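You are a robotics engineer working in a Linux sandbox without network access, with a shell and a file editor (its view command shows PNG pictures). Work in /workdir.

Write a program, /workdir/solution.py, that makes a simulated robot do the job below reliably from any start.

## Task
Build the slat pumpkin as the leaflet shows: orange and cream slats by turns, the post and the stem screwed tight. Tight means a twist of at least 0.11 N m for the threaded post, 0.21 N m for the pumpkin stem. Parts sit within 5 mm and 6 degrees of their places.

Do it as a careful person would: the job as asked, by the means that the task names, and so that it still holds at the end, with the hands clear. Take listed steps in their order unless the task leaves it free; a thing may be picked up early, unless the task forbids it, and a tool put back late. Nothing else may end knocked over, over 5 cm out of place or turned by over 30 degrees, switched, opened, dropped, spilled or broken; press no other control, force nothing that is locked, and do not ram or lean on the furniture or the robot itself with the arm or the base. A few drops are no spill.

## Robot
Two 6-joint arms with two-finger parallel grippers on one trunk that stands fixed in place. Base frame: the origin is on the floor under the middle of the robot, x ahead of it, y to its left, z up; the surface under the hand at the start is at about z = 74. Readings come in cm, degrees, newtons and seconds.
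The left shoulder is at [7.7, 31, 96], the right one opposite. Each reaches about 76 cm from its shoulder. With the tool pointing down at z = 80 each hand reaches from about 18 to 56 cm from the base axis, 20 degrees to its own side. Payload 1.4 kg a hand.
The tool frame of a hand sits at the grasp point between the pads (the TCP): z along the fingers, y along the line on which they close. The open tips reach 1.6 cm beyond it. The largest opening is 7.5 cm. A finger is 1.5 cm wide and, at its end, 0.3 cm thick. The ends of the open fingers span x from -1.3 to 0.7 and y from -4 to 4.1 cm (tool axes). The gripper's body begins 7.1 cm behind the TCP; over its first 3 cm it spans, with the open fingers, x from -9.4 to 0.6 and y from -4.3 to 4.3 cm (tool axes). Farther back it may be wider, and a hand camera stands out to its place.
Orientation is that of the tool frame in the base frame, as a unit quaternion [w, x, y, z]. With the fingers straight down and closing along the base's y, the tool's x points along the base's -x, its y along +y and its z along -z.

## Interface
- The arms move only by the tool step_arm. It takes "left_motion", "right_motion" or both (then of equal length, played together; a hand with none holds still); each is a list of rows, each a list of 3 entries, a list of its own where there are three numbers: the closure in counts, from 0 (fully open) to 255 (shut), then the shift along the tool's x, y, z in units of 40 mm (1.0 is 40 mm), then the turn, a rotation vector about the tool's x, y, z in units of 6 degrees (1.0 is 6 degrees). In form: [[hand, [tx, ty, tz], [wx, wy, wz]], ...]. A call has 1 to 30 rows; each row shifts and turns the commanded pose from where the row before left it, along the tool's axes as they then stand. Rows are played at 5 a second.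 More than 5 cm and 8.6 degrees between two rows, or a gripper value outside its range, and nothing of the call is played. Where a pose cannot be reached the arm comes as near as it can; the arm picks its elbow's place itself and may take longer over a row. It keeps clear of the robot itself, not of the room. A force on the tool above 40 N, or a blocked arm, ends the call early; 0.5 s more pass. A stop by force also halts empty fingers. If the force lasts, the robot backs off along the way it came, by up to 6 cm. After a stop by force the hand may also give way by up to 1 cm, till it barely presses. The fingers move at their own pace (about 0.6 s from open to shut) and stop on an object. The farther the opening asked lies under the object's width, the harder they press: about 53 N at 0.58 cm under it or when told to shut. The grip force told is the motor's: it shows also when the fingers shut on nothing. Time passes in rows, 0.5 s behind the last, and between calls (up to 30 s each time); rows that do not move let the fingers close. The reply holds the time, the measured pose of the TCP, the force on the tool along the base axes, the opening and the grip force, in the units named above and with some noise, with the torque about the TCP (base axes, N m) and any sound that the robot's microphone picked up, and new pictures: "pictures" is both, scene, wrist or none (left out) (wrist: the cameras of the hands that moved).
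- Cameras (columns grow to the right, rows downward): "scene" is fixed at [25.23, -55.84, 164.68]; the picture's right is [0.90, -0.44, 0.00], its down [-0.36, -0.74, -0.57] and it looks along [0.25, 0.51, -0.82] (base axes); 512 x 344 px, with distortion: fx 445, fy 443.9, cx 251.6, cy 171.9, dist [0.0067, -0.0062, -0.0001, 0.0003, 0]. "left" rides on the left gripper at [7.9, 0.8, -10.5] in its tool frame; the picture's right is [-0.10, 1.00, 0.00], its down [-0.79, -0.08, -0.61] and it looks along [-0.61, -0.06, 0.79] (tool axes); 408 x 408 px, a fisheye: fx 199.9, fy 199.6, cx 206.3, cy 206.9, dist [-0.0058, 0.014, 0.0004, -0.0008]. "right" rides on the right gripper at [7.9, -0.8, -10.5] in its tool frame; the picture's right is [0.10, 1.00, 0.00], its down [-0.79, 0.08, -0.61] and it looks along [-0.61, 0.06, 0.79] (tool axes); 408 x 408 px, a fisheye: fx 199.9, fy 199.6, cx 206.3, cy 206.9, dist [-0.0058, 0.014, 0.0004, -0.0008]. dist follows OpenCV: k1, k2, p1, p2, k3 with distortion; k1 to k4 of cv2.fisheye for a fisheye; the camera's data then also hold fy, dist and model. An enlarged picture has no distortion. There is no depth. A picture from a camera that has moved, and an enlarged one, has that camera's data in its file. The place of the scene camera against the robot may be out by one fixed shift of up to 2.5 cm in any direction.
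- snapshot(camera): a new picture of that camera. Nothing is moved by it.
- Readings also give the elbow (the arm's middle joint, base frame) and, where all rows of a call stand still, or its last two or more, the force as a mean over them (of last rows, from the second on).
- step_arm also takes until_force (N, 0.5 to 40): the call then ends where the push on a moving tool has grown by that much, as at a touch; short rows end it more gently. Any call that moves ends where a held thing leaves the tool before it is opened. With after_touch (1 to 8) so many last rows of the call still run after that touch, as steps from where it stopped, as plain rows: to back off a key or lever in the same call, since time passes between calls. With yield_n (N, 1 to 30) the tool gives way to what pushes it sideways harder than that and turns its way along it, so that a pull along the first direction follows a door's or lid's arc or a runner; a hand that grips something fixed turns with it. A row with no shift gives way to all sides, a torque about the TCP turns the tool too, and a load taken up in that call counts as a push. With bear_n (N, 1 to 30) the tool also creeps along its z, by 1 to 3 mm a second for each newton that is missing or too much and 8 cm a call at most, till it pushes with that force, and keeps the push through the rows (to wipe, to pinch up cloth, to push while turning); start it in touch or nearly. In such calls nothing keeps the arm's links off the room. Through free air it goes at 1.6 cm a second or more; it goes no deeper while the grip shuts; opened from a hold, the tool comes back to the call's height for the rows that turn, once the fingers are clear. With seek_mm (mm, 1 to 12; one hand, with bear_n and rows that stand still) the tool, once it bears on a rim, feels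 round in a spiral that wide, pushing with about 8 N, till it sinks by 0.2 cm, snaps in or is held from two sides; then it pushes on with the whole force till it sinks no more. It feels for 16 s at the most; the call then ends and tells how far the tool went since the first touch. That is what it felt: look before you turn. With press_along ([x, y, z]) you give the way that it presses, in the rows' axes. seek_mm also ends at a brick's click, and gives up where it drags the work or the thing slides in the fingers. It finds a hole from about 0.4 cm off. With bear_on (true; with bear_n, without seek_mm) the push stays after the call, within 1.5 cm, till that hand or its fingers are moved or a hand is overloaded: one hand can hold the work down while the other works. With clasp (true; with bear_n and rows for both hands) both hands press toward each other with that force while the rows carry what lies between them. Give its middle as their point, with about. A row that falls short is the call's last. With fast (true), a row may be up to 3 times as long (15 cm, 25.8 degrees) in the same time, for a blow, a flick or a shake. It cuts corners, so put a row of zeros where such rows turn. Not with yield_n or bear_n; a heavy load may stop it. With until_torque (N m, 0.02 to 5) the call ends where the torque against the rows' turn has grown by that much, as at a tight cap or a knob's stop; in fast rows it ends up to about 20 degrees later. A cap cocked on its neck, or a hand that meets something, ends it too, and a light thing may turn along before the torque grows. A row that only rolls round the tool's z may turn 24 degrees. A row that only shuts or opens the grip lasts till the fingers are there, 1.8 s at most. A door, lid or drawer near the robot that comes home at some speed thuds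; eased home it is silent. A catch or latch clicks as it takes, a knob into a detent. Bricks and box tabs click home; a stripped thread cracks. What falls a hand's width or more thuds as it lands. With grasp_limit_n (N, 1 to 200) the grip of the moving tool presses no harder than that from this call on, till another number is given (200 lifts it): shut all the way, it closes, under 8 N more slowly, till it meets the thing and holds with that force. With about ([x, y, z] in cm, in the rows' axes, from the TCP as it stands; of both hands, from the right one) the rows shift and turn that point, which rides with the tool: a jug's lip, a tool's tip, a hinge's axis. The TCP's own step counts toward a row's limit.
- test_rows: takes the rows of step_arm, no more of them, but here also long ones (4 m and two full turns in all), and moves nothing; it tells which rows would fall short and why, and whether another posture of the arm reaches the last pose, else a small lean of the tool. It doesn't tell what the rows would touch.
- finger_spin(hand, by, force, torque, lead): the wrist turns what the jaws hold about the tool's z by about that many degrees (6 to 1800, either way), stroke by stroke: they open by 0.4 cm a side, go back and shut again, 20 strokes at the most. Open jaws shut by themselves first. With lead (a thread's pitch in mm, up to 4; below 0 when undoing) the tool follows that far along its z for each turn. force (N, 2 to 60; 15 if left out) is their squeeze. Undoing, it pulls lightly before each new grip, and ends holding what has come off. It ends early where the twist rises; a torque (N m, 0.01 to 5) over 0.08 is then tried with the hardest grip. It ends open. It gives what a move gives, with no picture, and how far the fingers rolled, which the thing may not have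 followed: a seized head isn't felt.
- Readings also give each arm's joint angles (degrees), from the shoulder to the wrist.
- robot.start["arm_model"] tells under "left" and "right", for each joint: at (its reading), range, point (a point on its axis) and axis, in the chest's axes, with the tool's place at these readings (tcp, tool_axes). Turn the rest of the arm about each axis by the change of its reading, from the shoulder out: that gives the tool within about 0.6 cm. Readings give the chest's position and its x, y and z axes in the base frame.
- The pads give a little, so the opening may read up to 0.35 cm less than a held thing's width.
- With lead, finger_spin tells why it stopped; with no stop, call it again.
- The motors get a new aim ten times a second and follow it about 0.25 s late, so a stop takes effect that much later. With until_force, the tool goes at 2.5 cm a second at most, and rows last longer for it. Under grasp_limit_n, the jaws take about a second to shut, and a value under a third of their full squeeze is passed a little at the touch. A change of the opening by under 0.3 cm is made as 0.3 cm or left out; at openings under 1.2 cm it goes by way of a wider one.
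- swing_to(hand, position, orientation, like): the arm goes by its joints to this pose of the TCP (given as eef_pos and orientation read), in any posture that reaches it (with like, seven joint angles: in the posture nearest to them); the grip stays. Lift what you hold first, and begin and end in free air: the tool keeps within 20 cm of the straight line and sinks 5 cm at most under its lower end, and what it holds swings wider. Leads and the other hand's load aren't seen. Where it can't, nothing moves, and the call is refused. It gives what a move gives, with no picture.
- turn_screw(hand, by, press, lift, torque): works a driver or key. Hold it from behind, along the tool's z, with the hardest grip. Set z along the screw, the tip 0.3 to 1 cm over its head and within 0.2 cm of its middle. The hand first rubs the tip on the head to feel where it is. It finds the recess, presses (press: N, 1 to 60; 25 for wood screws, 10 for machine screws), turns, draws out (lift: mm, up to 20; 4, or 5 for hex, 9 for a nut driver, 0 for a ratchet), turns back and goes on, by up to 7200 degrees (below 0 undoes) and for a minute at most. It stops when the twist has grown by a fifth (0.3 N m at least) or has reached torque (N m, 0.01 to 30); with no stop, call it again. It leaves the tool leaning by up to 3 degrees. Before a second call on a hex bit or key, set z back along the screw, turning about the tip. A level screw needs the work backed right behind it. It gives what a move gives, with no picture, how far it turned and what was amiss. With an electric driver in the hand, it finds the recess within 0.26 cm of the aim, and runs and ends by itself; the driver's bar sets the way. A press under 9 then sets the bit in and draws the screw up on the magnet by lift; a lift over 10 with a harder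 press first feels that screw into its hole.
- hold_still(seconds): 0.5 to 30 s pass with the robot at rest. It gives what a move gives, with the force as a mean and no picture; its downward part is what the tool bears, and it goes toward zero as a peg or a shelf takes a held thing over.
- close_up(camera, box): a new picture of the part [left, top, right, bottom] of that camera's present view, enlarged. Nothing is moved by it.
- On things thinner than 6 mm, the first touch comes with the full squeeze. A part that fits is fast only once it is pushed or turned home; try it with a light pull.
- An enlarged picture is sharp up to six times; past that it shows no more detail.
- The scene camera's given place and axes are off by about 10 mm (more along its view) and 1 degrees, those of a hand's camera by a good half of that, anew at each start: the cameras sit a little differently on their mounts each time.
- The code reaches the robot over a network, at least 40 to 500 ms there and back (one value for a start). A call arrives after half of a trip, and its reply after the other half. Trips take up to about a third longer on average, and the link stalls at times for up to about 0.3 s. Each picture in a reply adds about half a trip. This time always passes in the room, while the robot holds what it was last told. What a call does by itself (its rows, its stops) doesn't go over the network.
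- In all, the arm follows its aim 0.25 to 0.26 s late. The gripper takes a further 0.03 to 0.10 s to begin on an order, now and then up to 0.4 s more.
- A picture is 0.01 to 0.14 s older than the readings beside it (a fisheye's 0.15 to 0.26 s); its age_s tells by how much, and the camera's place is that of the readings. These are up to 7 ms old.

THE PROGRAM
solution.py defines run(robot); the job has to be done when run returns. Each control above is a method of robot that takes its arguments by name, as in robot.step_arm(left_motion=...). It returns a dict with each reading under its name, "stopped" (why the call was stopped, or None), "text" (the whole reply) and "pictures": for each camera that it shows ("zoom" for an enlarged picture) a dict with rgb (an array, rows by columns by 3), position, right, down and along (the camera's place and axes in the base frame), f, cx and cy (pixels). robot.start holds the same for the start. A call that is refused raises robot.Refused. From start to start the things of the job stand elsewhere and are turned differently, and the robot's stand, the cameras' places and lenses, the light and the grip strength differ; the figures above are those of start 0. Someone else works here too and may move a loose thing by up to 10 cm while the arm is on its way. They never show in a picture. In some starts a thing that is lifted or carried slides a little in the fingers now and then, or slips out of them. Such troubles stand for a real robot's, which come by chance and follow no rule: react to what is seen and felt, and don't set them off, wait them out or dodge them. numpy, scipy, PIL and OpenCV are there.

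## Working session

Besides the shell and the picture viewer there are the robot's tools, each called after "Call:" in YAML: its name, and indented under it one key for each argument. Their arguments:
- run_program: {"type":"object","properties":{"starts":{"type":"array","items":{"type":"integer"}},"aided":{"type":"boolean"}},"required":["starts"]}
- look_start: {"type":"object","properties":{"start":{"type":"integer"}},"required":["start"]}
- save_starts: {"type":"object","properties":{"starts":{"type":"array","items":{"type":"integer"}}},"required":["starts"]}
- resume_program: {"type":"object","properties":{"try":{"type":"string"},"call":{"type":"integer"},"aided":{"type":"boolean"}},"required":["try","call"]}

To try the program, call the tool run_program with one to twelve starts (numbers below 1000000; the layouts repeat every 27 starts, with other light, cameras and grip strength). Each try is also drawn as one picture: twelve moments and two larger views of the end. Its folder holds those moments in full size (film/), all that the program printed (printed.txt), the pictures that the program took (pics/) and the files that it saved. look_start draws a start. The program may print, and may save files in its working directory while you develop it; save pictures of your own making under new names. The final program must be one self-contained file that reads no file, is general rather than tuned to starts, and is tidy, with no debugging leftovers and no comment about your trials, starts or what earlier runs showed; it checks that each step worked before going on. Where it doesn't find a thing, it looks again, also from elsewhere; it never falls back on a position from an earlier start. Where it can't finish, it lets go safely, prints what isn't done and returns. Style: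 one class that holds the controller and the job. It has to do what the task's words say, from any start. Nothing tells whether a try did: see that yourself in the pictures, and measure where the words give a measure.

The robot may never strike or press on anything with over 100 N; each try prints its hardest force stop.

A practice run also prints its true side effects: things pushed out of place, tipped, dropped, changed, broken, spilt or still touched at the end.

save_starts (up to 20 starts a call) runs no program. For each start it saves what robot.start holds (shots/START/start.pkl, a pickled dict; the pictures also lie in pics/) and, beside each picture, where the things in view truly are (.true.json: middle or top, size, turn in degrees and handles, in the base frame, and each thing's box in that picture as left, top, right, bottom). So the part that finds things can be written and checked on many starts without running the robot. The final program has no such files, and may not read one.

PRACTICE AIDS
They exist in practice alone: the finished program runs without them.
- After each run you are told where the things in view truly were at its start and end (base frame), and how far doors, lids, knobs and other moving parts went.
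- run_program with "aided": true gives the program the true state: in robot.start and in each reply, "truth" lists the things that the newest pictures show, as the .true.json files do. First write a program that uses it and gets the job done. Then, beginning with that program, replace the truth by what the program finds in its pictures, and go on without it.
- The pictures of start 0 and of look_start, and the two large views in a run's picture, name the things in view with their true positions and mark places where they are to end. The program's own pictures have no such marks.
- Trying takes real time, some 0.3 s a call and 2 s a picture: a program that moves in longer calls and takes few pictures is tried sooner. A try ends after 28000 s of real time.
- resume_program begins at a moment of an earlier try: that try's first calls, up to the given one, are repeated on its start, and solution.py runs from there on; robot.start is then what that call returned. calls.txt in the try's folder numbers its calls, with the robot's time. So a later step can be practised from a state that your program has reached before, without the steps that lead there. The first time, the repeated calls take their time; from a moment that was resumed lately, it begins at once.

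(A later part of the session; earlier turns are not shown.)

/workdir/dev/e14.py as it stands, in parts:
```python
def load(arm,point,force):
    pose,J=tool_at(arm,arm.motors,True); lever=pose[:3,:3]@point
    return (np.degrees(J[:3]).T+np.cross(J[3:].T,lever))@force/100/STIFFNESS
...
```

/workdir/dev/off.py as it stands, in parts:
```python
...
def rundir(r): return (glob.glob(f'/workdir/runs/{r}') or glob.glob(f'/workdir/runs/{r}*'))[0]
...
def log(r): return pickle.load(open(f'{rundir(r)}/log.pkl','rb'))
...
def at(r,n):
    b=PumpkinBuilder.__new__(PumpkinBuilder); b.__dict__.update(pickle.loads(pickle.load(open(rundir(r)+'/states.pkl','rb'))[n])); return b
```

```bash
cd /workdir/dev; python3 - <<'E'
from off import *
L={e['n']:e for e in log('030_start8')}
for n in (693,694,695,702,703,704,705):
    e=L[n]; a=e['arms']['right']; print(n,e['reply'].get('time'),'motors',a['motors'],'aim',a['aim'],'way',a['way'],e['reply'].get('right_moment'))
print(L[704]['reply']['text'][:1500])
b=at('030_start8',703); print(b.right.limits)
for r in L[703]['kw']['right_motion']+L[704]['kw']['right_motion']: print(np.array(r[1])*4,np.array(r[2])*6)
E
```

```text
693 None motors [ 5.   17.7  71.78 58.18 91.31 -0.79] aim [ 4.66 16.92 72.66 57.42 90.54 -1.22] way [-1. -1.  1. -1. -1. -1.] None
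694 1099.4 motors [ -3.11  46.22  38.06  73.46  60.29 -70.89] aim [ 4.66 16.92 72.66 57.42 90.54 -1.22] way [-1.  1. -1.  1. -1. -1.] [-0.07, -0.56, -0.08]
695 1102.0 motors [ -2.32  64.1   44.81  53.01  60.73 -69.62] aim [ -3.16  47.75  34.78  80.91  59.88 -71.16] way [ 1.  1. -1. -1.  1.  1.] [0.04, 0.05, 0.08]
702 1111.2 motors [  0.96  69.69  35.77  55.57  62.01 -66.01] aim [  0.75  74.24  38.43  48.53  61.98 -65.84] way [ 1. -1. -1.  1. -1. -1.] [0.01, -0.07, -0.03]
703 1113.6 motors [  0.19  47.17  33.37  71.88  62.99 -66.4 ] aim [  1.14  70.92  33.09  55.35  61.35 -66.4 ] way [-1. -1. -1.  1.  1. -1.] [0.02, -0.84, -0.03]
704 1117.0 motors [ 57.86   6.81  96.02  39.41  86.21 -10.8 ] aim [ -0.07  46.82  33.43  80.47  62.61 -67.08] way [ 1. -1.  1. -1.  1.  1.] [-0.08, 0.09, 0.11]
705 1118.1 motors [ 58.01   6.77 101.    33.52  85.6  -10.6 ] aim [ 58.14   5.02  98.4   37.66  86.04 -10.15] way [ 1. -1.  1. -1. -1.  1.] [-0.08, 0.0, -0.04]
time: 1117.0
left_eef_pos: [26.39, 37.76, 98.75]
left_orientation: [0.125, -0.016, 0.992, -0.009]
left_force: [1.3, 0.0, 0.6]
left_moment: [0.02, 0.04, 0.03]
left_width: 1.93
left_finger_force: 0.1
left_joint angles: [-21.6, -14.8, 0.0, 114.9, 66.9, 84.1, -19.1]
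left_elbow: [1.6, 28.2, 121.52]
right_eef_pos: [27.94, 5.43, 100.97]
right_orientation: [0.284, -0.542, 0.775, 0.158]
right_force: [4.3, 5.2, 2.7]
right_moment: [-0.08, 0.09, 0.11]
right_width: 5.25
right_finger_force: 56.3
right_joint angles: [57.9, 6.8, 0.0, 96.0, 39.4, 86.2, -10.8]
right_elbow: [8.71, -25.71, 122.19]
right joints allow a turn about the tool's z of: [130.0, -110.0]
chest position: [0.0, 0.01, 96.01]
chest axes: [[1.0, 0.0, 0.0], [0.0, 1.0, 0.0], [0.0, 0.0, 1.0]]
[[-148.  -88.    2.  -88.    2. -118.]
 [ 173.  118.  175.   88.  178.  118.]]
[ 0.21  1.19 -2.75] [-1.    2.17  1.59]
[-0.85  0.49 -2.02] [-0.    0.01 -0.  ]
[-0.85  0.49 -2.02] [ 0.    0.01 -0.  ]
[-0.85  0.49 -2.02] [-0.    0.01 -0.  ]
[-1.33 -0.01 -2.49] [ 1.06 -0.45 -0.6 ]
[-0.86  0.48 -2.03] [ 0.    0.01 -0.  ]
[-0.86  0.48 -2.02] [ 0.    0.01 -0.  ]
[-0.85  0.49 -2.02] [-0.    0.01 -0.  ]
[-0.85  0.49 -2.02] [ 0.    0.01 -0.  ]
[-2.23 -0.55  0.64] [ 3.27 -0.97 -1.57]
[-2.34 -0.43  0.61] [ 3.26 -1.36 -1.41]
[-2.83  2.53  0.87] [-0.94  0.01  0.43]
[-2.59  2.77  0.76] [-0.86 -0.04  0.44]
[-2.32  2.98  0.65] [-0.8  -0.1   0.45]
[-2.03  3.15  0.54] [-0.75 -0.16  0.47]
[-1.73  3.3   0.44] [-0.71 -0.24  0.49]
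[-1.4   3.41  0.34] [-0.69 -0.31  0.51]
[-1.07  3.48  0.24] [-0.69 -0.39  0.55]
[-0.74  3.51  0.15] [-0.7  -0.47  0.58]
[-0.4   3.51  0.06] [-0.73 -0.54  0.62]
[-0.07  3.47 -0.01] [-0.78 -0.61  0.66]
[ 0.25  3.39 -0.09] [-0.84 -0.67  0.71]
[ 0.56  3.29 -0.16] [-0.91 -0.73  0.76]
```

```bash
cd /workdir/dev; cat > t45.py <<'E'
from off import *
import sys
for r in sys.argv[1:]:
    L=log(r); b=at(r,L[-1]['n']) if False else None
    for e,f in zip(L,L[1:]):
        if e['control']!='step_arm': continue
        for n in ('left','right'):
            if n+'_motion' not in e['kw']: continue
            m=e['arms'][n]['motors']; aim=f['arms'][n]['aim']; res=aim-m
            if np.abs(res[3:]).max()>4.0 or (m[3]>70): print(r,e['n'],n,'q',m.round(0),'res',res.round(1),'M',e['reply'][n+'_moment'],e['arms'][n]['hand'][:3,3].round(0)) if (np.abs(res[3:]).max()>4.0 or m[3]>74) else None
    S=pickle.load(open(rundir(r)+'/states.pkl','rb')); b=at(r,max(S)); print(r,'offsets',b.left.offsets,b.right.offsets)
E
python3 t45.py 030_start2 030_start5 030_start8 | cut -c1-170
```

```text
030_start2 1 left q [-32.   6.  97.  78.  91. -31.] res [ 0.  -0.8 -0.6  0.5 -0.  -0. ] M [0.03, -0.05, 0.06] [27. 46. 99.]
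030_start2 2 left q [ 21.  -9. 111.  78.  89. -29.] res [ 0.5 -0.4  0.2  0.6  0.2  0.7] M [0.03, -0.05, -0.05] [25. 25. 99.]
030_start2 5 left q [ 21.  -9. 110.  79.  90. -29.] res [-0.2 -0.3 -0.6  0.4 -0.3  0. ] M [0.03, -0.05, -0.05] [25. 25. 99.]
030_start2 7 right q [17. 14. 86. 79. 89. 17.] res [ 0.   0.8 -0.6  0.5 -0.   0.1] M [0.03, -0.1, -0.03] [ 34. -20.  99.]
030_start2 8 right q [ 21.  -8. 110.  78.  90. -29.] res [ 0.1 -0.8  0.4 -0.5  0.3 -0.7] M [-0.05, 0.08, -0.1] [ 25. -25.  99.]
030_start2 11 right q [ 21.  -9. 110.  79.  90. -29.] res [ 0.1 -0.8 -0.3  0.5  0.4  0.3] M [0.09, -0.07, 0.1] [ 25. -25.  99.]
030_start2 12 right q [ 41.  29.  54.  84. 100.  40.] res [ 0.2  0.9 -0.7  0.5  0.5  0.4] M [0.02, -0.01, 0.02] [ 37.  -4. 103.]
030_start2 37 left q [  43.   32.   75.   80.   78. -104.] res [-0.2  0.4 -0.4  0.6 -0.5 -0.5] M [-0.01, -0.05, 0.04] [35.  3. 93.]
030_start2 43 left q [ 49.  34.  73.  78. 102. 102.] res [-0.2  0.3 -0.2  0.3 -0.5  0.3] M [-0.04, -0.05, -0.01] [32. -2. 92.]
030_start2 45 left q [ 48.  13.  87.  85. 103. 101.] res [-0.3 -1.2  1.   0.2  0.1 -0.4] M [-0.05, -0.05, 0.02] [26.  5. 99.]
030_start2 54 right q [  45.   34.   70.   78.   77. -101.] res [-0.2  0.7 -0.2  0.6 -0.5 -0.7] M [-0.04, -0.09, -0.03] [36. -0. 93.]
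030_start2 60 right q [ 51.  31.  78.  74. 100. 106.] res [ 0.2  0.3  0.1  0.2 -0.5  0.2] M [-0.01, -0.06, 0.08] [31.  2. 92.]
030_start2 63 right q [ 51.  19.  79.  85. 101. 105.] res [-0.  -1.1 -0.1  0.3  0.2 -0.4] M [0.06, -0.01, 0.0] [28. -2. 99.]
030_start2 93 left q [ 49.  40.  58.  84.  91. -27.] res [ 0.2  2.1 -1.8  1.1  0.2  0.5] M [-0.09, -0.05, -0.08] [33.  1. 95.]
030_start2 109 left q [41. 39. 73. 71. 90. 63.] res [  11.9   -6.4   10.5   -5.9    0.7 -145.2] M [0.11, -0.03, -0.05] [33. -0. 89.]
030_start2 123 left q [42. 39. 72. 71. 89. 63.] res [  11.7   -7.    11.1   -5.8    2.  -145.5] M [0.11, 0.0, 0.0] [33. -1. 89.]
030_start2 137 left q [43. 39. 73. 71. 89. 63.] res [  11.1   -6.9   10.7   -5.7    0.9 -145.9] M [0.04, 0.03, -0.05] [33. -1. 89.]
030_start2 151 left q [44. 39. 73. 70. 89. 63.] res [  10.6   -7.5   11.8   -6.5    0.7 -146.9] M [0.03, 0.02, -0.07] [32. -2. 89.]
030_start2 165 left q [43. 38. 74. 70. 89. 63.] res [  11.6   -6.4   10.1   -5.3    1.9 -146.6] M [0.05, 0.03, -0.05] [32. -1. 89.]
030_start2 179 left q [42. 38. 74. 70. 89. 63.] res [  12.2   -7.1   11.1   -6.1    1.1 -145.9] M [0.02, 0.04, -0.04] [33. -1. 89.]
030_start2 193 left q [42. 38. 74. 70. 89. 63.] res [  11.8   -6.6   10.4   -5.6    0.9 -145.6] M [0.0, 0.05, -0.03] [33. -1. 89.]
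030_start2 200 left q [45. 43. 65. 74. 90. 28.] res [ 0.7  0.9  0.4 -0.4  0.6 -0.4] M [-0.19, -0.08, 0.05] [33. -0. 89.]
030_start2 207 left q [42. 36. 78. 69. 90. 67.] res [  12.    -4.     6.3   -2.7   -0.2 -149.5] M [-0.02, 0.05, -0.05] [32. -0. 89.]
030_start2 221 left q [ 54.  29.  74.  78.  89. -82.] res [-0.  -0.6 -0.5  0.3 -0.5  0.4] M [-0.04, -0.06, 0.02] [32. -0. 95.]
030_start2 223 left q [ 54.  27.  68.  86.  90. -82.] res [ 0.4 -0.7 -0.3  0.3  0.1  0.4] M [-0.08, 0.0, -0.04] [31.  1. 99.]
030_start2 234 left q [ 64.  11.  78.  85.  77. -99.] res [ 0.5 -0.6  0.6  0.5 -0.6 -0.4] M [-0.06, -0.1, 0.08] [ 21.  -2. 104.]
030_start2 247 left q [  59.   19.  105.   56.   76. -105.] res [ 0.1  2.   1.7  4.1 -0.3  1.2] M [-0.27, -0.28, -0.05] [24. -1. 88.]
030_start2 248 left q [  59.   19.  105.   56.   76. -105.] res [ 0.1  2.1  1.8  5.2 -0.3  1.3] M [-0.28, -0.35, -0.06] [24. -1. 88.]
030_start2 249 left q [  59.   20.  105.   58.   76. -105.] res [ 0.1  1.4  1.7  4.5 -0.5  1.6] M [-0.18, -0.21, -0.09] [23. -0. 87.]
030_start2 263 left q [  58.   16.  110.   55.   75. -106.] res [-0.2  2.   1.7  4.4 -0.8  1.5] M [-0.19, -0.34, -0.1] [23.  0. 88.]
030_start2 264 left q [  58.   15.  110.   55.   75. -106.] res [-0.1  2.2  1.7  5.4 -0.9  1.7] M [-0.16, -0.28, -0.06] [23.  1. 88.]
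030_start2 272 left q [  53.   26.   87.   79.   68. -113.] res [ 0.3 -0.2 -1.   0.8  0.3  0.4] M [-0.09, 0.02, -0.04] [25. -0. 92.]
030_start2 273 left q [  52.   17.   82.   85.   67. -114.] res [-0.  -0.3 -0.6  0.8 -0.3 -0.3] M [0.05, -0.02, 0.05] [25. -0. 99.]
030_start2 284 left q [ 58.  39.  39.  82.  82. -33.] res [ 0.3  0.7 -0.5  0.5 -0.5 -0.4] M [-0.04, -0.03, 0.03] [ 30. -10. 104.]
030_start2 321 left q [ 31.  19.  68.  86. 103.  83.] res [ 0.3  0.5 -0.1  0.2  0.6  0.4] M [-0.04, -0.05, -0.03] [ 37.  10. 104.]
030_start2 333 left q [ 36.  19. 106.  51. 102.  86.] res [-0.4  2.   2.2  4.4  2.7 -1.3] M [-0.4, -0.08, 0.07] [34.  8. 88.]
030_start2 334 left q [ 36.  19. 106.  51. 102.  86.] res [-0.4  2.   2.3  5.   3.1 -1.4] M [-0.37, -0.07, 0.08] [34.  8. 88.]
030_start2 343 left q [ 44.  20.  78.  85. 112.  93.] res [ 0.4 -0.8 -0.1  0.3  0.5  0.6] M [-0.05, -0.04, -0.04] [32.  7. 99.]
030_start2 355 right q [ 38.  30.  51.  83. 100.  65.] res [ 0.4  0.7 -0.5  0.5  0.5  0.5] M [0.06, -0.04, 0.04] [ 40.  -4. 104.]
030_start2 370 right q [ 41.  24.  98.  45. 100.  68.] res [-0.3  1.9  1.6  4.4  3.2 -2.2] M [0.35, -0.02, -0.06] [36. -4. 87.]
030_start2 379 right q [ 48.  25.  71.  76. 113.  75.] res [ 0.2  1.5 -0.8  0.7  0.  -0.1] M [0.06, -0.05, 0.01] [35. -2. 99.]
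030_start2 390 right q [ 66.  35.  43.  85.  78. -49.] res [ 0.4  0.   0.4  0.1 -0.6 -0.5] M [0.03, 0.0, -0.07] [ 25.  10. 104.]
030_start2 426 right q [ 35.  13.  75.  85. 102. 100.] res [ 0.5 -0.9  0.7  0.4  0.6  0.5] M [0.04, 0.01, 0.05] [ 35.  -9. 104.]
030_start2 437 right q [ 42.  16. 109.  51. 105. 105.] res [ 0.   2.1  1.9  4.3  0.1 -1.2] M [0.28, -0.15, -0.1] [32. -7. 88.]
030_start2 438 right q [ 42.  16. 109.  51. 105. 105.] res [ 0.   2.2  2.1  5.3  0.2 -1.5] M [0.32, -0.19, -0.11] [32. -7. 88.]
030_start2 439 right q [ 42.  16. 109.  51. 105. 105.] res [ 0.   2.3  2.3  6.4  0.3 -1.7] M [0.39, -0.23, -0.1] [32. -7. 88.]
030_start2 459 right q [ 43.  16. 109.  53. 107. 106.] res [-0.2  1.9  1.4  4.7  0.1 -1.7] M [0.3, -0.18, -0.08] [32. -7. 88.]
030_start2 460 right q [ 43.  16. 109.  53. 107. 106.] res [-0.2  2.   1.5  5.8  0.2 -1.9] M [0.33, -0.17, -0.02] [32. -7. 88.]
030_start2 461 right q [ 43.  16. 109.  53. 107. 106.] res [-0.3  2.   1.8  6.4  0.3 -2.2] M [0.35, -0.18, -0.09] [32. -7. 88.]
030_start2 479 right q [ 42.  31.  87.  71. 107. 105.] res [-0.5  0.4  1.  -4.5  2.   1.2] M [-0.02, 0.35, 0.08] [35. -6. 88.]
030_start2 480 right q [ 42.  31.  87.  71. 107. 105.] res [-0.5  0.4  0.9 -5.4  2.3  1.5] M [-0.02, 0.41, 0.04] [35. -6. 88.]
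030_start2 481 right q [ 42.  31.  87.  70. 107. 105.] res [-0.5  0.3  0.8 -6.1  2.8  1.7] M [-0.07, 0.43, 0.06] [35. -6. 88.]
030_start2 482 right q [ 42.  31.  87.  70. 107. 105.] res [-0.6  0.3  0.6 -7.   3.   1.8] M [0.0, 0.54, 0.07] [35. -6. 88.]
030_start2 500 right q [ 41.  16. 110.  51. 104. 104.] res [-0.1  1.9  1.4  4.2  0.2 -1.3] M [0.3, -0.16, -0.09] [32. -7. 87.]
030_start2 509 right q [ 49.   2.  99.  85. 112. 113.] res [ 0.4 -0.2  0.2  0.9 -0.7  0.8] M [0.0, -0.04, 0.05] [ 26. -11.  99.]
030_start2 520 right q [ 59.  40.  36.  79.  83. -21.] res [ 0.4  1.2 -1.2  0.8 -0.6 -0.4] M [-0.08, 0.01, -0.14] [ 31.  11. 104.]
030_start2 550 right q [ 70.  16.  71.  85.  76. -81.] res [ 0.2  0.6 -0.4  0.5 -0.6 -0.6] M [0.07, -0.04, -0.04] [ 19.   4. 104.]
030_start2 561 right q [ 65.  17. 108.  49.  76. -87.] res [ 0.1  1.9  1.9  4.1 -0.9  1.4] M [0.16, -0.24, 0.05] [22.  3. 88.]
030_start2 562 right q [ 66.  17. 108.  49.  76. -86.] res [ 0.1  2.1  2.   5.1 -1.2  1.5] M [0.22, -0.35, 0.12] [22.  2. 88.]
030_start2 563 right q [ 65.  17. 108.  50.  76. -86.] res [ 0.2  2.   1.7  5.4 -1.4  1.5] M [0.25, -0.39, 0.15] [21.  2. 87.]
030_start2 572 right q [ 57.  19.  78.  85.  66. -96.] res [-0.1 -0.5 -0.5  0.6 -0.4 -0.3] M [0.01, -0.11, -0.01] [23.  1. 99.]
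030_start2 584 left q [ 67.  25.  60.  84.  78. -64.] res [ 0.1  0.9 -1.   0.8 -0.6 -0.5] M [-0.01, -0.03, 0.09] [ 22.  -7. 104.]
030_start2 611 left q [ 56.  26.  70.  79.  66. -72.] res [ 0.   1.2 -0.5  0.7 -0.2 -0.1] M [0.0, -0.1, 0.06] [25. -5. 99.]
030_start2 622 left q [ 39.  34.  46.  84. 100.  52.] res [ 0.3  0.6 -0.1  0.3  0.7  0.7] M [-0.06, 0.0, -0.04] [ 40.   2. 104.]
030_start2 705 left q [ 54.  31.  61.  85.  90. -27.] res [ 0.3  0.7 -0.2  0.2  0.5  0.9] M [-0.05, -0.01, -0.02] [ 29.  -0. 100.]
030_start2 707 left q [ 55.  35.  67.  80.  90. -27.] res [ 0.1 -0.6  0.8 -0.7 -0.2  0.3] M [0.09, 0.0, 0.02] [29. -0. 94.]
030_start2 708 left q [45. 29. 77. 76. 90. 72.] res [-0.1 -0.8  0.4 -0.3  0.2  0.6] M [0.01, 0.09, -0.05] [29. -0. 94.]
030_start2 709 left q [45. 28. 78. 76. 90. 76.] res [-0.3 -0.8  0.7 -0.7 -0.7  0.5] M [0.03, 0.0, -0.06] [29. -0. 94.]
030_start2 710 left q [45. 27. 80. 75. 91. 83.] res [-0.2 -0.9  0.9 -0.6  0.1  0.8] M [0.0, 0.04, -0.05] [29. -0. 94.]
030_start2 711 left q [45. 27. 80. 75. 90. 84.] res [-0.1 -0.9  0.8 -0.7  0.2  0.5] M [-0.09, 0.03, -0.07] [29. -0. 94.]
030_start2 712 left q [45. 27. 80. 75. 90. 84.] res [-0.1 -0.9  0.8 -0.7  0.2  0.5] M [-0.06, -0.02, -0.02] [29. -0. 94.]
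030_start2 713 left q [45. 27. 80. 75. 90. 83.] res [ 0.1  0.9  1.9 -2.  -0.6 -0. ] M [0.09, -0.1, 0.01] [29. -0. 94.]
030_start2 714 left q [48. 36. 66. 80. 90. 27.] res [ 0.1  1.1  0.1 -0.7 -0.2 -0.6] M [-0.07, -0.12, 0.1] [29. -0. 94.]
030_start2 715 left q [ 54.  35.  67.  80.  90. -27.] res [-0.  -0.1  0.8 -1.5  0.7 -1. ] M [0.04, -0.03, 0.05] [29. -0. 94.]
030_start2 716 left q [ 57.  26.  81.  75.  90. -84.] res [ 0.2  0.2  0.7 -1.7  0.3 -1. ] M [-0.31, -0.01, 0.07] [30.  0. 94.]
030_start2 717 left q [ 57.  26.  81.  75.  90. -84.] res [ 0.1 -0.   0.  -0.2  0.  -0.1] M [-0.15, -0.1, -0.01] [30.  0. 94.]
030_start2 718 left q [ 57.  26.  81.  75.  90. -84.] res [ 0.  -0.   0.  -0.2  0.  -0.1] M [-0.01, 0.0, 0.02] [30.  0. 94.]
030_start2 719 left q [ 57.  26.  81.  75.  90. -84.] res [ 0.  -0.   0.  -0.2  0.  -0.1] M [-0.07, -0.01, -0.03] [30.  0. 94.]
030_start2 721 left q [44. 30. 74. 77. 90. 62.] res [  12.2   -4.3    6.6   -2.2    0.4 -146.4] M [0.03, 0.02, -0.03] [30.  0. 94.]
030_start2 722 left q [44. 29. 77. 77. 90. 72.] res [-0.3 -1.   1.2 -1.1 -0.2  0.5] M [0.0, 0.03, -0.06] [30.  0. 94.]
030_start2 723 left q [44. 28. 79. 76. 90. 76.] res [-0.3 -0.8  0.7 -0.7  0.7  0.5] M [-0.05, 0.05, -0.02] [30.  0. 94.]
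030_start2 724 left q [44. 27. 80. 75. 89. 84.] res [-0.3 -1.2  1.1 -0.7 -0.2  0.3] M [0.05, 0.0, -0.04] [30.  0. 94.]
030_start2 725 left q [44. 27. 81. 76. 89. 84.] res [-0.3 -0.8  0.6 -0.9 -0.1  0.3] M [-0.06, -0.06, 0.0] [30.  0. 94.]
030_start2 726 left q [44. 27. 81. 76. 89. 84.] res [-0.3 -0.8  0.6 -0.9 -0.1  0.3] M [-0.02, -0.06, -0.04] [30.  0. 94.]
030_start2 727 left q [44. 27. 81. 75. 90. 84.] res [ 0.1  0.9  1.8 -2.   0.6 -0.2] M [0.06, -0.1, 0.07] [30.  0. 94.]
030_start2 728 left q [47. 37. 65. 82. 90. 27.] res [ 0.3  0.5  0.9 -1.8  1.1 -0.5] M [-0.22, -0.04, 0.04] [30.  1. 94.]
030_start2 729 left q [ 53.  36.  66.  82.  91. -27.] res [-0.1 -0.4  1.1 -2.6  0.3 -1.3] M [0.02, -0.19, 0.04] [30.  1. 94.]
030_start2 730 left q [ 56.  27.  79.  76.  90. -84.] res [ 0.  -0.3  1.6 -2.8 -0.4 -1.3] M [-0.13, -0.25, 0.05] [31.  1. 94.]
030_start2 731 left q [ 56.  27.  79.  76.  90. -84.] res [ 0.   0.   0.  -0.2 -0.1 -0.3] M [-0.05, -0.22, -0.04] [31.  1. 94.]
030_start2 732 left q [ 56.  27.  79.  77.  90. -83.] res [ 0.  -0.   0.5 -0.6  0.1 -0.3] M [0.03, -0.02, 0.0] [31.  1. 95.]
030_start2 733 left q [ 56.  27.  79.  77.  90. -84.] res [ 0.  -0.   0.5 -0.6  0.1 -0.3] M [-0.03, -0.06, 0.01] [31.  1. 95.]
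030_start2 735 left q [44. 30. 75. 77. 89. 62.] res [  11.5   -3.3    4.7   -1.     1.2 -146.3] M [0.1, 0.04, -0.08] [30.  0. 94.]
030_start2 736 left q [44. 29. 77. 76. 89. 72.] res [-0.4 -1.   0.9 -0.7  0.2  0.4] M [0.06, 0.06, -0.05] [30.  0. 94.]
030_start2 737 left q [43. 28. 79. 76. 90. 76.] res [-0.3 -0.8  0.7 -0.7  0.7  0.5] M [0.02, 0.07, -0.02] [30.  0. 94.]
030_start2 738 left q [43. 26. 81. 75. 90. 84.] res [-0.1 -0.9  0.7 -0.7  0.5  0.6] M [0.05, 0.05, 0.0] [30.  1. 94.]
030_start2 739 left q [43. 26. 81. 75. 90. 84.] res [-0.1 -0.8  0.5 -0.6  0.4  0.6] M [0.0, 0.01, -0.04] [30.  1. 94.]
030_start2 740 left q [43. 26. 81. 75. 90. 84.] res [-0.1 -0.8  0.5 -0.6  0.4  0.6] M [-0.02, 0.01, -0.03] [30.  1. 94.]
030_start2 741 left q [43. 26. 81. 75. 90. 83.] res [ 0.1  0.9  1.8 -2.  -0.5 -0.1] M [0.17, -0.04, 0.03] [30.  1. 94.]
030_start2 742 left q [47. 36. 66. 81. 90. 27.] res [ 0.2  1.1 -0.  -0.9  1.  -0.6] M [-0.01, -0.04, 0.03] [30.  1. 94.]
030_start2 743 left q [ 52.  36.  66.  81.  90. -27.] res [ 0.1 -0.2  1.  -2.3  0.7 -1.2] M [0.11, -0.15, 0.06] [30.  1. 94.]
030_start2 744 left q [ 55.  27.  79.  76.  90. -84.] res [ 0.1 -0.1  1.3 -2.8  0.2 -1.1] M [-0.19, -0.16, 0.06] [31.  1. 94.]
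030_start2 745 left q [ 55.  27.  80.  77.  90. -84.] res [ 0.1  0.  -0.1 -0.2 -0.   0. ] M [-0.09, -0.19, 0.01] [31.  1. 94.]
030_start2 746 left q [ 55.  27.  80.  77.  90. -84.] res [ 0.1  0.1 -0.1 -0.1 -0.1 -0. ] M [0.02, 0.01, 0.01] [31.  1. 94.]
030_start2 747 left q [ 55.  27.  80.  77.  90. -84.] res [ 0.1  0.1 -0.1 -0.1 -0.1 -0. ] M [0.0, 0.02, 0.03] [31.  1. 94.]
030_start2 749 left q [43. 30. 75. 77. 89. 62.] res [  12.3   -3.1    4.7   -0.9    1.1 -145.7] M [0.06, 0.0, -0.02] [30.  1. 94.]
030_start2 750 left q [43. 28. 78. 76. 89. 72.] res [-0.3 -0.8  0.6 -0.6  0.1  0.6] M [0.05, 0.05, -0.1] [30.  1. 94.]
030_start2 751 left q [42. 27. 79. 76. 90. 76.] res [-0.3 -0.8  0.7 -0.7  0.7  0.5] M [0.03, -0.01, -0.06] [30.  1. 94.]
030_start2 752 left q [42. 26. 81. 75. 90. 84.] res [-0.3 -0.9  0.8 -0.8  0.3  0.4] M [-0.03, 0.05, 0.03] [31.  1. 94.]
030_start2 753 left q [42. 26. 81. 76. 90. 84.] res [-0.3 -0.9  0.8 -1.1  0.3  0.4] M [-0.11, -0.02, -0.02] [30.  1. 94.]
030_start2 754 left q [42. 26. 81. 76. 90. 84.] res [-0.3 -0.9  0.8 -1.1  0.3  0.4] M [-0.17, -0.07, 0.0] [30.  1. 94.]
030_start2 755 left q [42. 26. 81. 75. 90. 83.] res [ 0.1  1.   1.7 -1.9 -0.6 -0.1] M [0.07, -0.1, 0.07] [30.  1. 94.]
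030_start2 756 left q [46. 35. 67. 81. 90. 27.] res [ 0.3  1.2 -0.  -0.9  0.7 -0.5] M [-0.27, -0.04, 0.03] [31.  1. 94.]
030_start2 757 left q [ 51.  36.  66.  81.  91. -27.] res [ 0.3 -0.5  1.3 -2.7  0.2 -0.7] M [-0.13, -0.11, 0.06] [31.  1. 94.]
030_start2 758 left q [ 55.  27.  80.  76.  90. -83.] res [ 0.1  0.1  0.8 -2.5 -1.2 -1.4] M [-0.15, -0.24, 0.06] [31.  1. 94.]
030_start2 759 left q [ 55.  27.  80.  76.  90. -83.] res [ 0.1 -0.   0.1 -0.2 -0.1 -0. ] M [-0.15, -0.2, -0.05] [31.  1. 94.]
030_start2 760 left q [ 55.  27.  80.  76.  90. -83.] res [ 0.1 -0.1  0.1 -0.4 -0.1 -0. ] M [-0.01, -0.03, -0.03] [31.  1. 94.]
030_start2 761 left q [ 55.  27.  80.  76.  90. -83.] res [ 0.1 -0.1  0.1 -0.4 -0.1 -0. ] M [0.02, -0.04, -0.05] [31.  1. 94.]
030_start2 763 left q [42. 31. 74. 78. 89. 62.] res [  12.3   -3.8    5.7   -1.8    1.2 -145.4] M [0.06, 0.01, -0.03] [31.  1. 94.]
030_start2 764 left q [42. 29. 77. 77. 89. 72.] res [-0.4 -1.   1.  -1.  -0.   0.2] M [-0.05, 0.01, -0.1] [31.  1. 94.]
< truncated lines 120-357 >
... -0.3 -0.2  0.3] M [0.05, 0.08, -0.02] [32. -0. 94.]
030_start5 750 left q [42. 33. 71. 78. 89. 76.] res [-0.3 -0.8  0.7 -0.7  0.7  0.5] M [-0.06, 0.07, -0.04] [33. -0. 94.]
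030_start5 751 left q [42. 32. 72. 78. 89. 84.] res [-0.3 -1.2  1.2 -1.   0.6  0.5] M [0.0, 0.1, -0.01] [33. -0. 94.]
030_start5 752 left q [42. 32. 73. 78. 89. 84.] res [-0.2 -1.   0.8 -1.   0.6  0.5] M [-0.17, -0.04, -0.01] [33. -0. 94.]
030_start5 753 left q [42. 32. 73. 78. 89. 84.] res [-0.2 -1.   0.8 -1.   0.6  0.5] M [-0.15, -0.01, -0.02] [33. -0. 94.]
030_start5 754 left q [42. 32. 73. 77. 89. 83.] res [ 0.1  1.   1.7 -1.9 -0.5  0. ] M [0.19, -0.09, 0.03] [32. -0. 94.]
030_start5 755 left q [45. 41. 58. 83. 89. 27.] res [ 0.3  0.8  0.7 -0.6  0.6 -0.4] M [-0.17, -0.04, 0.11] [32. -0. 94.]
030_start5 756 left q [ 51.  39.  61.  81.  89. -26.] res [-0.   0.   1.  -1.3  1.  -1.7] M [0.18, 0.09, 0.23] [32. -0. 94.]
030_start5 757 left q [ 55.  29.  77.  75.  89. -82.] res [-0.1 -0.1  1.3 -1.8  0.9 -2. ] M [0.0, 0.17, 0.21] [32.  0. 94.]
030_start5 758 left q [ 54.  29.  77.  75.  89. -82.] res [ 0.1  0.1 -0.2 -0.   0.2 -0. ] M [0.18, 0.05, 0.0] [32.  0. 94.]
030_start5 759 left q [ 54.  29.  77.  75.  89. -82.] res [ 0.   0.1  0.  -0.1  0.2 -0. ] M [-0.04, -0.04, 0.01] [32.  0. 94.]
030_start5 760 left q [ 54.  29.  77.  75.  89. -82.] res [ 0.   0.1  0.  -0.1  0.2 -0. ] M [-0.07, -0.02, 0.03] [32.  0. 94.]
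030_start5 762 left q [43. 34. 70. 78. 89. 62.] res [  11.6   -4.9    7.3   -3.4   -0.1 -144.1] M [0.01, 0.02, -0.04] [32.  0. 94.]
030_start5 763 left q [42. 32. 73. 77. 89. 72.] res [-0.3 -0.8  0.3 -0.6  0.4  0.6] M [0.02, 0.0, -0.04] [32.  0. 94.]
030_start5 764 left q [42. 31. 74. 77. 89. 76.] res [-0.3 -0.8  0.7 -0.7 -0.7  0.5] M [0.04, -0.01, -0.02] [32. -0. 94.]
030_start5 765 left q [42. 29. 76. 76. 89. 84.] res [-0.3 -0.5  0.3 -0.6  0.3  0.2] M [0.0, 0.14, -0.03] [32.  0. 94.]
030_start5 766 left q [42. 29. 76. 76. 89. 84.] res [-0.2 -0.5  0.4 -0.7  0.5  0.3] M [-0.11, -0.06, 0.0] [32.  0. 94.]
030_start5 767 left q [42. 29. 76. 76. 89. 84.] res [-0.2 -0.5  0.4 -0.7  0.5  0.3] M [-0.17, -0.03, -0.03] [32.  0. 94.]
030_start5 768 left q [42. 28. 78. 75. 89. 84.] res [ 0.1  2.   2.4 -2.9 -0.5 -0.5] M [0.48, 0.15, 0.0] [32.  0. 94.]
030_start5 769 left q [45. 37. 63. 80. 88. 29.] res [ 0.3  2.1  0.7 -1.8  1.2 -2.5] M [-0.12, -0.07, 0.29] [31.  0. 94.]
030_start5 770 left q [ 51.  37.  64.  81.  88. -25.] res [ 0.3  0.9  1.4 -3.1  1.1 -2.7] M [0.03, 0.25, 0.28] [31.  0. 94.]
030_start5 771 left q [ 54.  28.  78.  75.  89. -81.] res [ 0.1  0.9  1.9 -3.2  0.8 -3.1] M [0.23, 0.41, 0.37] [32.  0. 94.]
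030_start5 772 left q [ 54.  28.  78.  75.  89. -81.] res [ 0.1  0.1 -0.1 -0.1  0.1 -0.1] M [0.24, 0.15, 0.0] [32.  1. 94.]
030_start5 773 left q [ 54.  28.  78.  75.  89. -81.] res [ 0.1  0.1 -0.1 -0.1  0.1 -0.1] M [0.01, 0.03, 0.0] [32.  1. 94.]
030_start5 774 left q [ 54.  28.  78.  75.  89. -81.] res [ 0.1  0.1 -0.1 -0.   0.1 -0.1] M [0.03, 0.05, 0.0] [32.  0. 94.]
030_start5 776 left q [42. 32. 72. 77. 89. 67.] res [  12.1   -3.5    5.2   -2.1   -0.4 -148.9] M [0.01, 0.1, -0.09] [32.  0. 94.]
030_start5 777 left q [42. 31. 74. 77. 89. 72.] res [-0.3 -0.6  0.5 -0.7  0.3  0.1] M [0.01, 0.15, 0.01] [32.  0. 94.]
030_start5 778 left q [42. 30. 75. 77. 89. 76.] res [-0.3 -0.8  0.7 -0.7 -0.7  0.5] M [0.05, 0.04, -0.01] [32.  0. 94.]
030_start5 779 left q [42. 28. 78. 75. 89. 84.] res [-0.2 -0.5 -0.1 -0.1  0.3  0.4] M [0.02, 0.05, -0.01] [32.  0. 94.]
030_start5 780 left q [42. 28. 78. 75. 89. 84.] res [-0.2 -0.5 -0.  -0.4  0.3  0.4] M [-0.16, 0.08, -0.05] [32.  1. 94.]
030_start5 781 left q [42. 28. 78. 75. 89. 84.] res [-0.2 -0.5 -0.  -0.4  0.3  0.4] M [-0.15, 0.06, -0.07] [32.  1. 94.]
030_start5 783 left q [45. 35. 68. 79. 88. 30.] res [ 0.5  3.8 -0.1 -3.4  1.6 -3. ] M [0.06, -0.19, 0.53] [31.  1. 94.]
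030_start5 784 left q [ 51.  35.  67.  79.  89. -24.] res [ 0.5  2.5  0.9 -4.8  0.8 -3.3] M [0.13, 0.16, 0.44] [31.  1. 94.]
030_start5 785 left q [ 54.  27.  80.  74.  89. -81.] res [ 0.4  2.4  1.6 -4.7 -0.  -3.2] M [0.19, 0.33, 0.4] [32.  1. 94.]
030_start5 786 left q [ 54.  27.  80.  74.  89. -81.] res [ 0.1  0.1 -0.  -0.2 -0.1 -0.1] M [0.06, 0.08, 0.02] [32.  1. 94.]
030_start5 787 left q [ 54.  27.  80.  74.  89. -81.] res [ 0.2  0.1  0.  -0.2 -0.1 -0.2] M [0.01, -0.04, -0.03] [32.  1. 94.]
030_start5 788 left q [ 54.  27.  80.  74.  89. -81.] res [ 0.2  0.1  0.  -0.2 -0.1 -0.2] M [0.02, -0.02, 0.04] [32.  1. 94.]
030_start5 789 left q [ 54.  27.  70.  84.  89. -81.] res [-0.1  1.3 -1.2  1.1 -0.5  0.1] M [-0.04, -0.04, -0.03] [32.  1. 99.]
030_start5 791 left q [ 53.  27.  70.  84.  89. -81.] res [ 0.1  0.  -0.   0.2  0.  -0. ] M [-0.04, 0.01, -0.01] [32.  1. 99.]
030_start5 792 left q [ 53.  27.  70.  84.  89. -81.] res [ 0.   0.1 -0.5  0.3  0.   0. ] M [-0.01, 0.0, -0.03] [32.  1. 99.]
030_start5 793 left q [ 53.  27.  70.  84.  89. -81.] res [ 0.   0.1 -0.5  0.3  0.   0. ] M [0.01, 0.03, -0.03] [32.  1. 99.]
030_start5 794 left q [ 54.  20.  69.  84.  90. -80.] res [ 0.3 -0.4 -0.4 -0.7  0.4  0.2] M [-0.03, 0.06, -0.02] [ 32.   2. 103.]
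030_start5 offsets [-0.    0.76 -1.04 -1.04  1.14 -1.02] [-0.24  1.44 -1.39 -4.   -0.37 -3.06]
030_start8 1 left q [-33.   5.  96.  78.  90. -32.] res [ 0.2 -0.9 -0.4  0.6  0.   0. ] M [0.03, -0.07, 0.03] [27. 46. 99.]
030_start8 2 left q [ 21.  -9. 110.  79.  89. -29.] res [ 0.6 -0.3  0.3  0.3  0.1  0.8] M [0.0, -0.04, -0.09] [25. 25. 99.]
030_start8 5 left q [ 20.  -9. 110.  79.  90. -30.] res [ 0.1 -0.2 -0.8  0.6 -0.5 -0. ] M [0.02, -0.08, -0.03] [25. 25. 99.]
030_start8 7 right q [-34.   5.  97.  79.  91. -34.] res [-0.1 -0.8 -0.6  0.2  0.  -0.1] M [-0.09, -0.11, -0.02] [ 26. -46.  99.]
030_start8 8 right q [ 20.  -9. 110.  79.  89. -28.] res [ 0.8 -0.6  0.8 -0.8  0.2 -0.4] M [0.01, 0.03, -0.05] [ 25. -25.  99.]
030_start8 11 right q [ 20.  -9. 110.  78.  90. -29.] res [ 0.3 -0.4 -1.   0.7 -0.2  0.4] M [0.02, -0.07, 0.01] [ 25. -25.  99.]
030_start8 12 right q [ 40.  30.  54.  82. 100.  40.] res [ 0.4  0.8 -0.5  1.6  0.7  0.5] M [0.16, -0.14, 0.02] [ 37.  -3. 103.]
030_start8 15 left q [ 43.  32.  51.  86. 100.  41.] res [ 0.1 -0.2  1.1 -0.2  0.8  0.5] M [-0.06, -0.03, -0.02] [ 36.   2. 103.]
030_start8 32 right q [ 40.  31.  52.  82. 100.  39.] res [0.5 0.3 0.3 1.7 0.7 0.7] M [0.27, -0.27, 0.0] [ 38.  -3. 103.]
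030_start8 35 left q [41. 27. 58. 85. 99. 42.] res [ 0.4  1.2 -0.8  0.5  0.9  0.6] M [-0.08, 0.03, -0.06] [ 35.   4. 103.]
030_start8 59 left q [  43.   31.   76.   79.   78. -104.] res [ 0.   0.6 -0.2  0.5 -0.3 -0.5] M [-0.03, -0.07, 0.02] [35.  2. 93.]
030_start8 65 left q [ 49.  33.  73.  77. 101. 103.] res [-0.1  0.8 -0.1  0.4 -0.5  0.3] M [-0.02, -0.07, -0.04] [32. -3. 92.]
030_start8 67 left q [ 49.  16.  82.  85. 102. 102.] res [ 0.  -0.7  1.   0.5  0.5 -0.1] M [-0.08, -0.04, 0.02] [27.  3. 99.]
030_start8 85 right q [ 54.  26.  68.  84. 103. 103.] res [-0.1  1.7 -2.3  1.6  0.4  0.1] M [0.16, -0.07, 0.04] [30.  0. 99.]
030_start8 115 left q [ 51.  40.  57.  83.  90. -26.] res [ 0.   1.  -0.4  0.8  0.4  0.4] M [-0.1, -0.01, -0.04] [33. -0. 95.]
030_start8 131 left q [43. 37. 76. 68. 90. 63.] res [  11.7   -6.6    9.9   -5.1    0.6 -146. ] M [0.03, 0.05, -0.04] [33. -1. 89.]
030_start8 145 left q [43. 36. 78. 68. 89. 63.] res [  11.4   -5.4    8.5   -4.3    0.8 -145.7] M [0.06, 0.03, -0.06] [32. -1. 89.]
030_start8 159 left q [43. 36. 78. 68. 90. 63.] res [  11.2   -5.9    9.1   -4.6    0.4 -146.4] M [0.07, 0.08, -0.1] [32. -1. 89.]
030_start8 173 left q [43. 35. 79. 67. 90. 63.] res [  11.3   -4.8    7.2   -3.4   -0.2 -146. ] M [0.01, -0.04, -0.06] [32. -0. 89.]
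030_start8 187 left q [43. 36. 78. 67. 91. 63.] res [  11.4   -5.5    8.5   -4.2   -1.1 -146.4] M [-0.07, 0.03, -0.06] [32. -0. 89.]
030_start8 201 left q [43. 36. 78. 68. 90. 64.] res [  12.    -4.8    7.8   -3.5   -0.6 -145.4] M [0.05, 0.04, -0.06] [33. -0. 89.]
030_start8 215 left q [42. 35. 79. 67. 90. 63.] res [  12.4   -5.4    8.5   -4.4    0.4 -145.4] M [-0.01, -0.02, -0.06] [32.  0. 89.]
030_start8 229 left q [42. 34. 80. 67. 90. 68.] res [  12.6   -3.4    5.2   -2.2    0.7 -148.9] M [-0.03, -0.05, -0.08] [32.  0. 89.]
030_start8 243 left q [ 54.  28.  76.  76.  89. -81.] res [-0.  -0.5 -0.7  0.5 -0.4  0.5] M [-0.09, -0.09, -0.08] [32.  0. 95.]
030_start8 245 left q [ 54.  26.  70.  85.  90. -81.] res [ 0.7 -0.8 -0.2  0.3  0.6  0.7] M [-0.09, -0.07, -0.01] [32.  1. 99.]
030_start8 256 left q [ 64.  11.  75.  85.  77. -99.] res [ 0.4 -0.2 -0.3  0.6 -0.6 -0.4] M [-0.02, -0.05, 0.08] [ 22.  -3. 105.]
030_start8 267 left q [  59.   17.  107.   56.   75. -105.] res [-0.   2.3  1.5  4.2 -0.7  1.5] M [-0.24, -0.29, -0.09] [24. -1. 88.]
030_start8 268 left q [  59.   17.  107.   56.   75. -105.] res [-0.   2.4  1.7  5.3 -0.7  1.6] M [-0.29, -0.35, -0.1] [24. -1. 88.]
030_start8 269 left q [  59.   17.  107.   56.   75. -105.] res [ 0.1  2.4  1.9  6.1 -0.8  2. ] M [-0.25, -0.32, -0.09] [24. -1. 88.]
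030_start8 277 left q [  53.   28.   84.   80.   68. -112.] res [ 0.3 -0.7 -0.6  0.6  0.5  0.4] M [-0.05, 0.0, -0.03] [26. -1. 92.]
030_start8 278 left q [  52.   19.   80.   85.   67. -113.] res [ 0.1  0.1 -1.2  0.6 -0.5 -0.2] M [-0.04, -0.09, 0.0] [26. -1. 99.]
030_start8 289 left q [ 59.  41.  34.  81.  82. -32.] res [ 0.2 -0.2  1.3 -0.4 -0.7 -0.6] M [-0.02, -0.03, 0.06] [ 31. -11. 104.]
030_start8 304 left q [ 59.  35.  82.  50.  86. -34.] res [ 0.2  1.6  1.   0.7 -4.1  1. ] M [0.13, -0.3, -0.04] [30. -7. 88.]
030_start8 324 left q [ 32.  20.  67.  85. 102.  84.] res [ 0.3  0.4 -0.3  0.6  0.7  0.6] M [-0.03, 0.01, -0.06] [ 38.   9. 104.]
030_start8 335 left q [ 37.  21. 103.  51. 104.  88.] res [-0.4  2.2  1.6  4.1  1.9 -1.3] M [-0.43, -0.07, 0.03] [35.  7. 88.]
030_start8 336 left q [ 37.  21. 103.  51. 104.  88.] res [-0.5  2.3  1.7  5.   2.1 -1.6] M [-0.43, -0.13, 0.07] [35.  7. 88.]
030_start8 337 left q [ 36.  21. 104.  52. 104.  88.] res [-0.3  2.1  0.9  5.2  2.  -1.5] M [-0.28, -0.11, 0.14] [35.  8. 87.]
030_start8 356 left q [ 43.  18.  81.  85. 114.  97.] res [ 0.3 -0.9 -0.4  1.   0.5  0.2] M [-0.07, -0.01, -0.07] [33.  8. 99.]
030_start8 368 right q [ 41.  32.  48.  81. 104.  60.] res [ 0.5  1.5 -2.1  1.4  0.4  0.7] M [0.06, -0.04, 0.06] [ 41.  -3. 104.]
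030_start8 382 right q [ 45.  26.  94.  41. 102.  62.] res [-0.7  2.1  1.2  4.   4.1 -1.7] M [0.26, 0.25, -0.08] [37. -1. 87.]
030_start8 402 right q [ 71.  38.  35.  82.  81. -55.] res [ 0.2  0.6  0.1  0.6 -0.5 -0.3] M [0.17, -0.05, -0.03] [ 24.  12. 105.]
030_start8 435 right q [ 41.  19.  66.  83. 104.  95.] res [ 0.5  0.6 -0.6  0.7  0.7  0.6] M [0.04, 0.01, 0.02] [ 37.  -6. 104.]
030_start8 448 right q [ 48.  18. 106.  46. 106. 100.] res [ 0.   1.7  1.9  4.8  1.5 -0.9] M [0.33, -0.02, -0.02] [33. -4. 87.]
030_start8 449 right q [ 48.  18. 106.  46. 106. 100.] res [ 0.1  1.7  2.1  5.8  1.7 -1.1] M [0.38, -0.06, -0.04] [33. -4. 87.]
030_start8 450 right q [ 48.  18. 106.  46. 105. 100.] res [ 0.2  1.9  2.2  6.8  1.9 -1.3] M [0.42, -0.06, -0.02] [33. -4. 87.]
030_start8 474 right q [ 54.  23.  72.  84. 113. 108.] res [-0.2 -0.5 -0.9  0.8  0.4 -0.2] M [0.07, -0.04, 0.06] [32. -3. 99.]
030_start8 499 right q [ 67.  35.  81.  39.  88. -26.] res [ 0.5  1.7  0.8  1.  -4.7  1.4] M [-0.39, -0.25, 0.04] [28. 11. 88.]
030_start8 500 right q [ 67.  35.  81.  39.  88. -26.] res [ 0.7  1.7  0.9  1.2 -5.2  1.6] M [-0.34, -0.33, -0.02] [28. 11. 88.]
030_start8 541 right q [ 76.  22.  62.  83.  78. -88.] res [ 0.3  0.7 -0.3  0.4 -0.4 -0.3] M [0.05, -0.04, -0.04] [ 19.   6. 104.]
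030_start8 558 right q [  63.   24.   71.   82.   68. -103.] res [-0.1 -0.4 -1.   2.7 -0.6  0.2] M [0.23, -0.1, -0.03] [23.  4. 99.]
030_start8 570 left q [ 64.  25.  59.  85.  78. -58.] res [ 0.5  0.6 -0.3  0.5 -0.5 -0.3] M [0.0, -0.04, 0.04] [ 24.  -6. 104.]
030_start8 588 left q [ 54.  21.  76.  76.  67. -67.] res [-0.1  0.5  0.5  0.1 -0.3  0.2] M [-0.04, -0.03, 0.01] [26. -3. 99.]
030_start8 599 left q [ 35.  29.  53.  86. 100.  56.] res [ 0.   0.6 -0.2  0.3  0.6  0.4] M [-0.05, -0.01, -0.05] [ 39.   6. 104.]
030_start8 631 left q [ 38.  19. 105.  43. 103.  58.] res [-0.3  2.   1.8  4.1  4.2 -1.9] M [-0.43, 0.09, 0.03] [36.  7. 88.]
030_start8 694 right q [ -3.  46.  38.  73.  60. -71.] res [-0.   1.5 -3.3  7.4 -0.4 -0.3] M [-0.07, -0.56, -0.08] [ 59. -29.  99.]
030_start8 703 right q [  0.  47.  33.  72.  63. -66.] res [-0.3 -0.4  0.1  8.6 -0.4 -0.7] M [0.02, -0.84, -0.03] [ 60. -26. 100.]
030_start8 745 right q [56. 36. 52. 82. 91. 30.] res [-0.3  1.2 -1.2  1.6 -0.7 -0.5] M [0.09, -0.1, -0.04] [ 30.   3. 100.]
030_start8 761 right q [ 65.  32.  71.  71.  92. -59.] res [-13.   -6.3  10.   -4.7  -2.2 143.8] M [-0.05, 0.02, -0.04] [29.  3. 94.]
030_start8 775 right q [ 65.  32.  71.  71.  92. -59.] res [-13.   -6.4   9.8  -4.8  -1.3 143.7] M [-0.04, 0.04, -0.03] [29.  2. 94.]
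030_start8 789 right q [ 64.  31.  72.  71.  92. -59.] res [-13.2  -5.6   9.1  -4.7  -2.6 143.3] M [-0.07, 0.02, -0.06] [29.  2. 94.]
030_start8 803 right q [ 63.  32.  71.  71.  91. -59.] res [-12.   -6.3   9.8  -4.8   0.4 144.5] M [-0.04, 0.0, -0.03] [30.  2. 94.]
030_start8 817 right q [ 62.  32.  70.  71.  91. -59.] res [-12.2  -6.8  10.5  -5.1  -0.1 144.5] M [-0.04, 0.11, -0.04] [31.  2. 94.]
030_start8 831 right q [ 61.  31.  72.  70.  92. -59.] res [-12.2  -5.1   8.1  -3.9  -1.9 144.2] M [-0.09, 0.07, 0.01] [31.  1. 94.]
030_start8 845 right q [ 60.  31.  73.  70.  91. -59.] res [-12.   -5.3   8.5  -3.9   0.2 144.6] M [0.0, 0.09, -0.05] [31.  1. 94.]
030_start8 859 right q [ 60.  28.  77.  69.  90. -64.] res [-12.9  -4.    5.8  -2.6   1.3 147.9] M [0.02, -0.04, -0.09] [31. -0. 94.]
030_start8 873 right q [ 60.  28.  77.  69.  91. -59.] res [-12.7  -4.8   7.8  -3.4  -0.9 143.3] M [-0.12, 0.06, -0.09] [31. -1. 94.]
030_start8 879 right q [ 60.  24.  84.  65.  92. -80.] res [-0.1  2.4  3.8 -4.3 -0.5  0.4] M [-1.04, 0.92, -0.11] [31. -1. 94.]
030_start8 880 right q [ 57.  32.  72.  71.  92. -27.] res [-0.5  2.7  1.3 -4.4 -1.8  3.1] M [-0.29, 0.22, 0.46] [31. -2. 94.]
030_start8 881 right q [50. 31. 73. 71. 90. 27.] res [-0.5  1.6  2.  -5.9 -0.1  3.1] M [-0.33, 0.36, 0.44] [30. -1. 94.]
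030_start8 882 right q [47. 23. 85. 65. 89. 83.] res [-0.4  1.5  2.4 -5.1  2.4  3.3] M [-0.18, 0.29, 0.56] [30. -0. 94.]
030_start8 886 right q [47. 23. 75. 77. 88. 83.] res [ 0.   0.7 -0.2  0.1 -0.5 -0.4] M [0.06, -0.09, -0.04] [30. -0. 99.]
030_start8 888 right q [47. 23. 74. 77. 88. 83.] res [ 0.2 -0.   0.4 -0.2 -0.   0.1] M [-0.01, -0.03, -0.03] [30. -0. 99.]
030_start8 889 right q [47. 23. 74. 77. 88. 83.] res [ 0.1 -0.1  0.4 -0.3 -0.2  0.1] M [0.0, 0.02, -0.01] [30. -0. 99.]
030_start8 890 right q [47. 23. 74. 77. 88. 83.] res [ 0.1 -0.1  0.4 -0.3 -0.2  0.1] M [-0.01, 0.02, 0.0] [30. -0. 99.]
030_start8 891 right q [47. 22. 63. 83. 88. 83.] res [-0.3 -1.6  0.8  0.5 -0.9 -0.2] M [0.09, -0.14, -0.04] [ 31.   0. 104.]
030_start8 offsets [-0.51  0.74 -0.78 -1.33  0.13 -2.13] [-0.45  0.02  0.89  5.68 -1.12  0.69]
```

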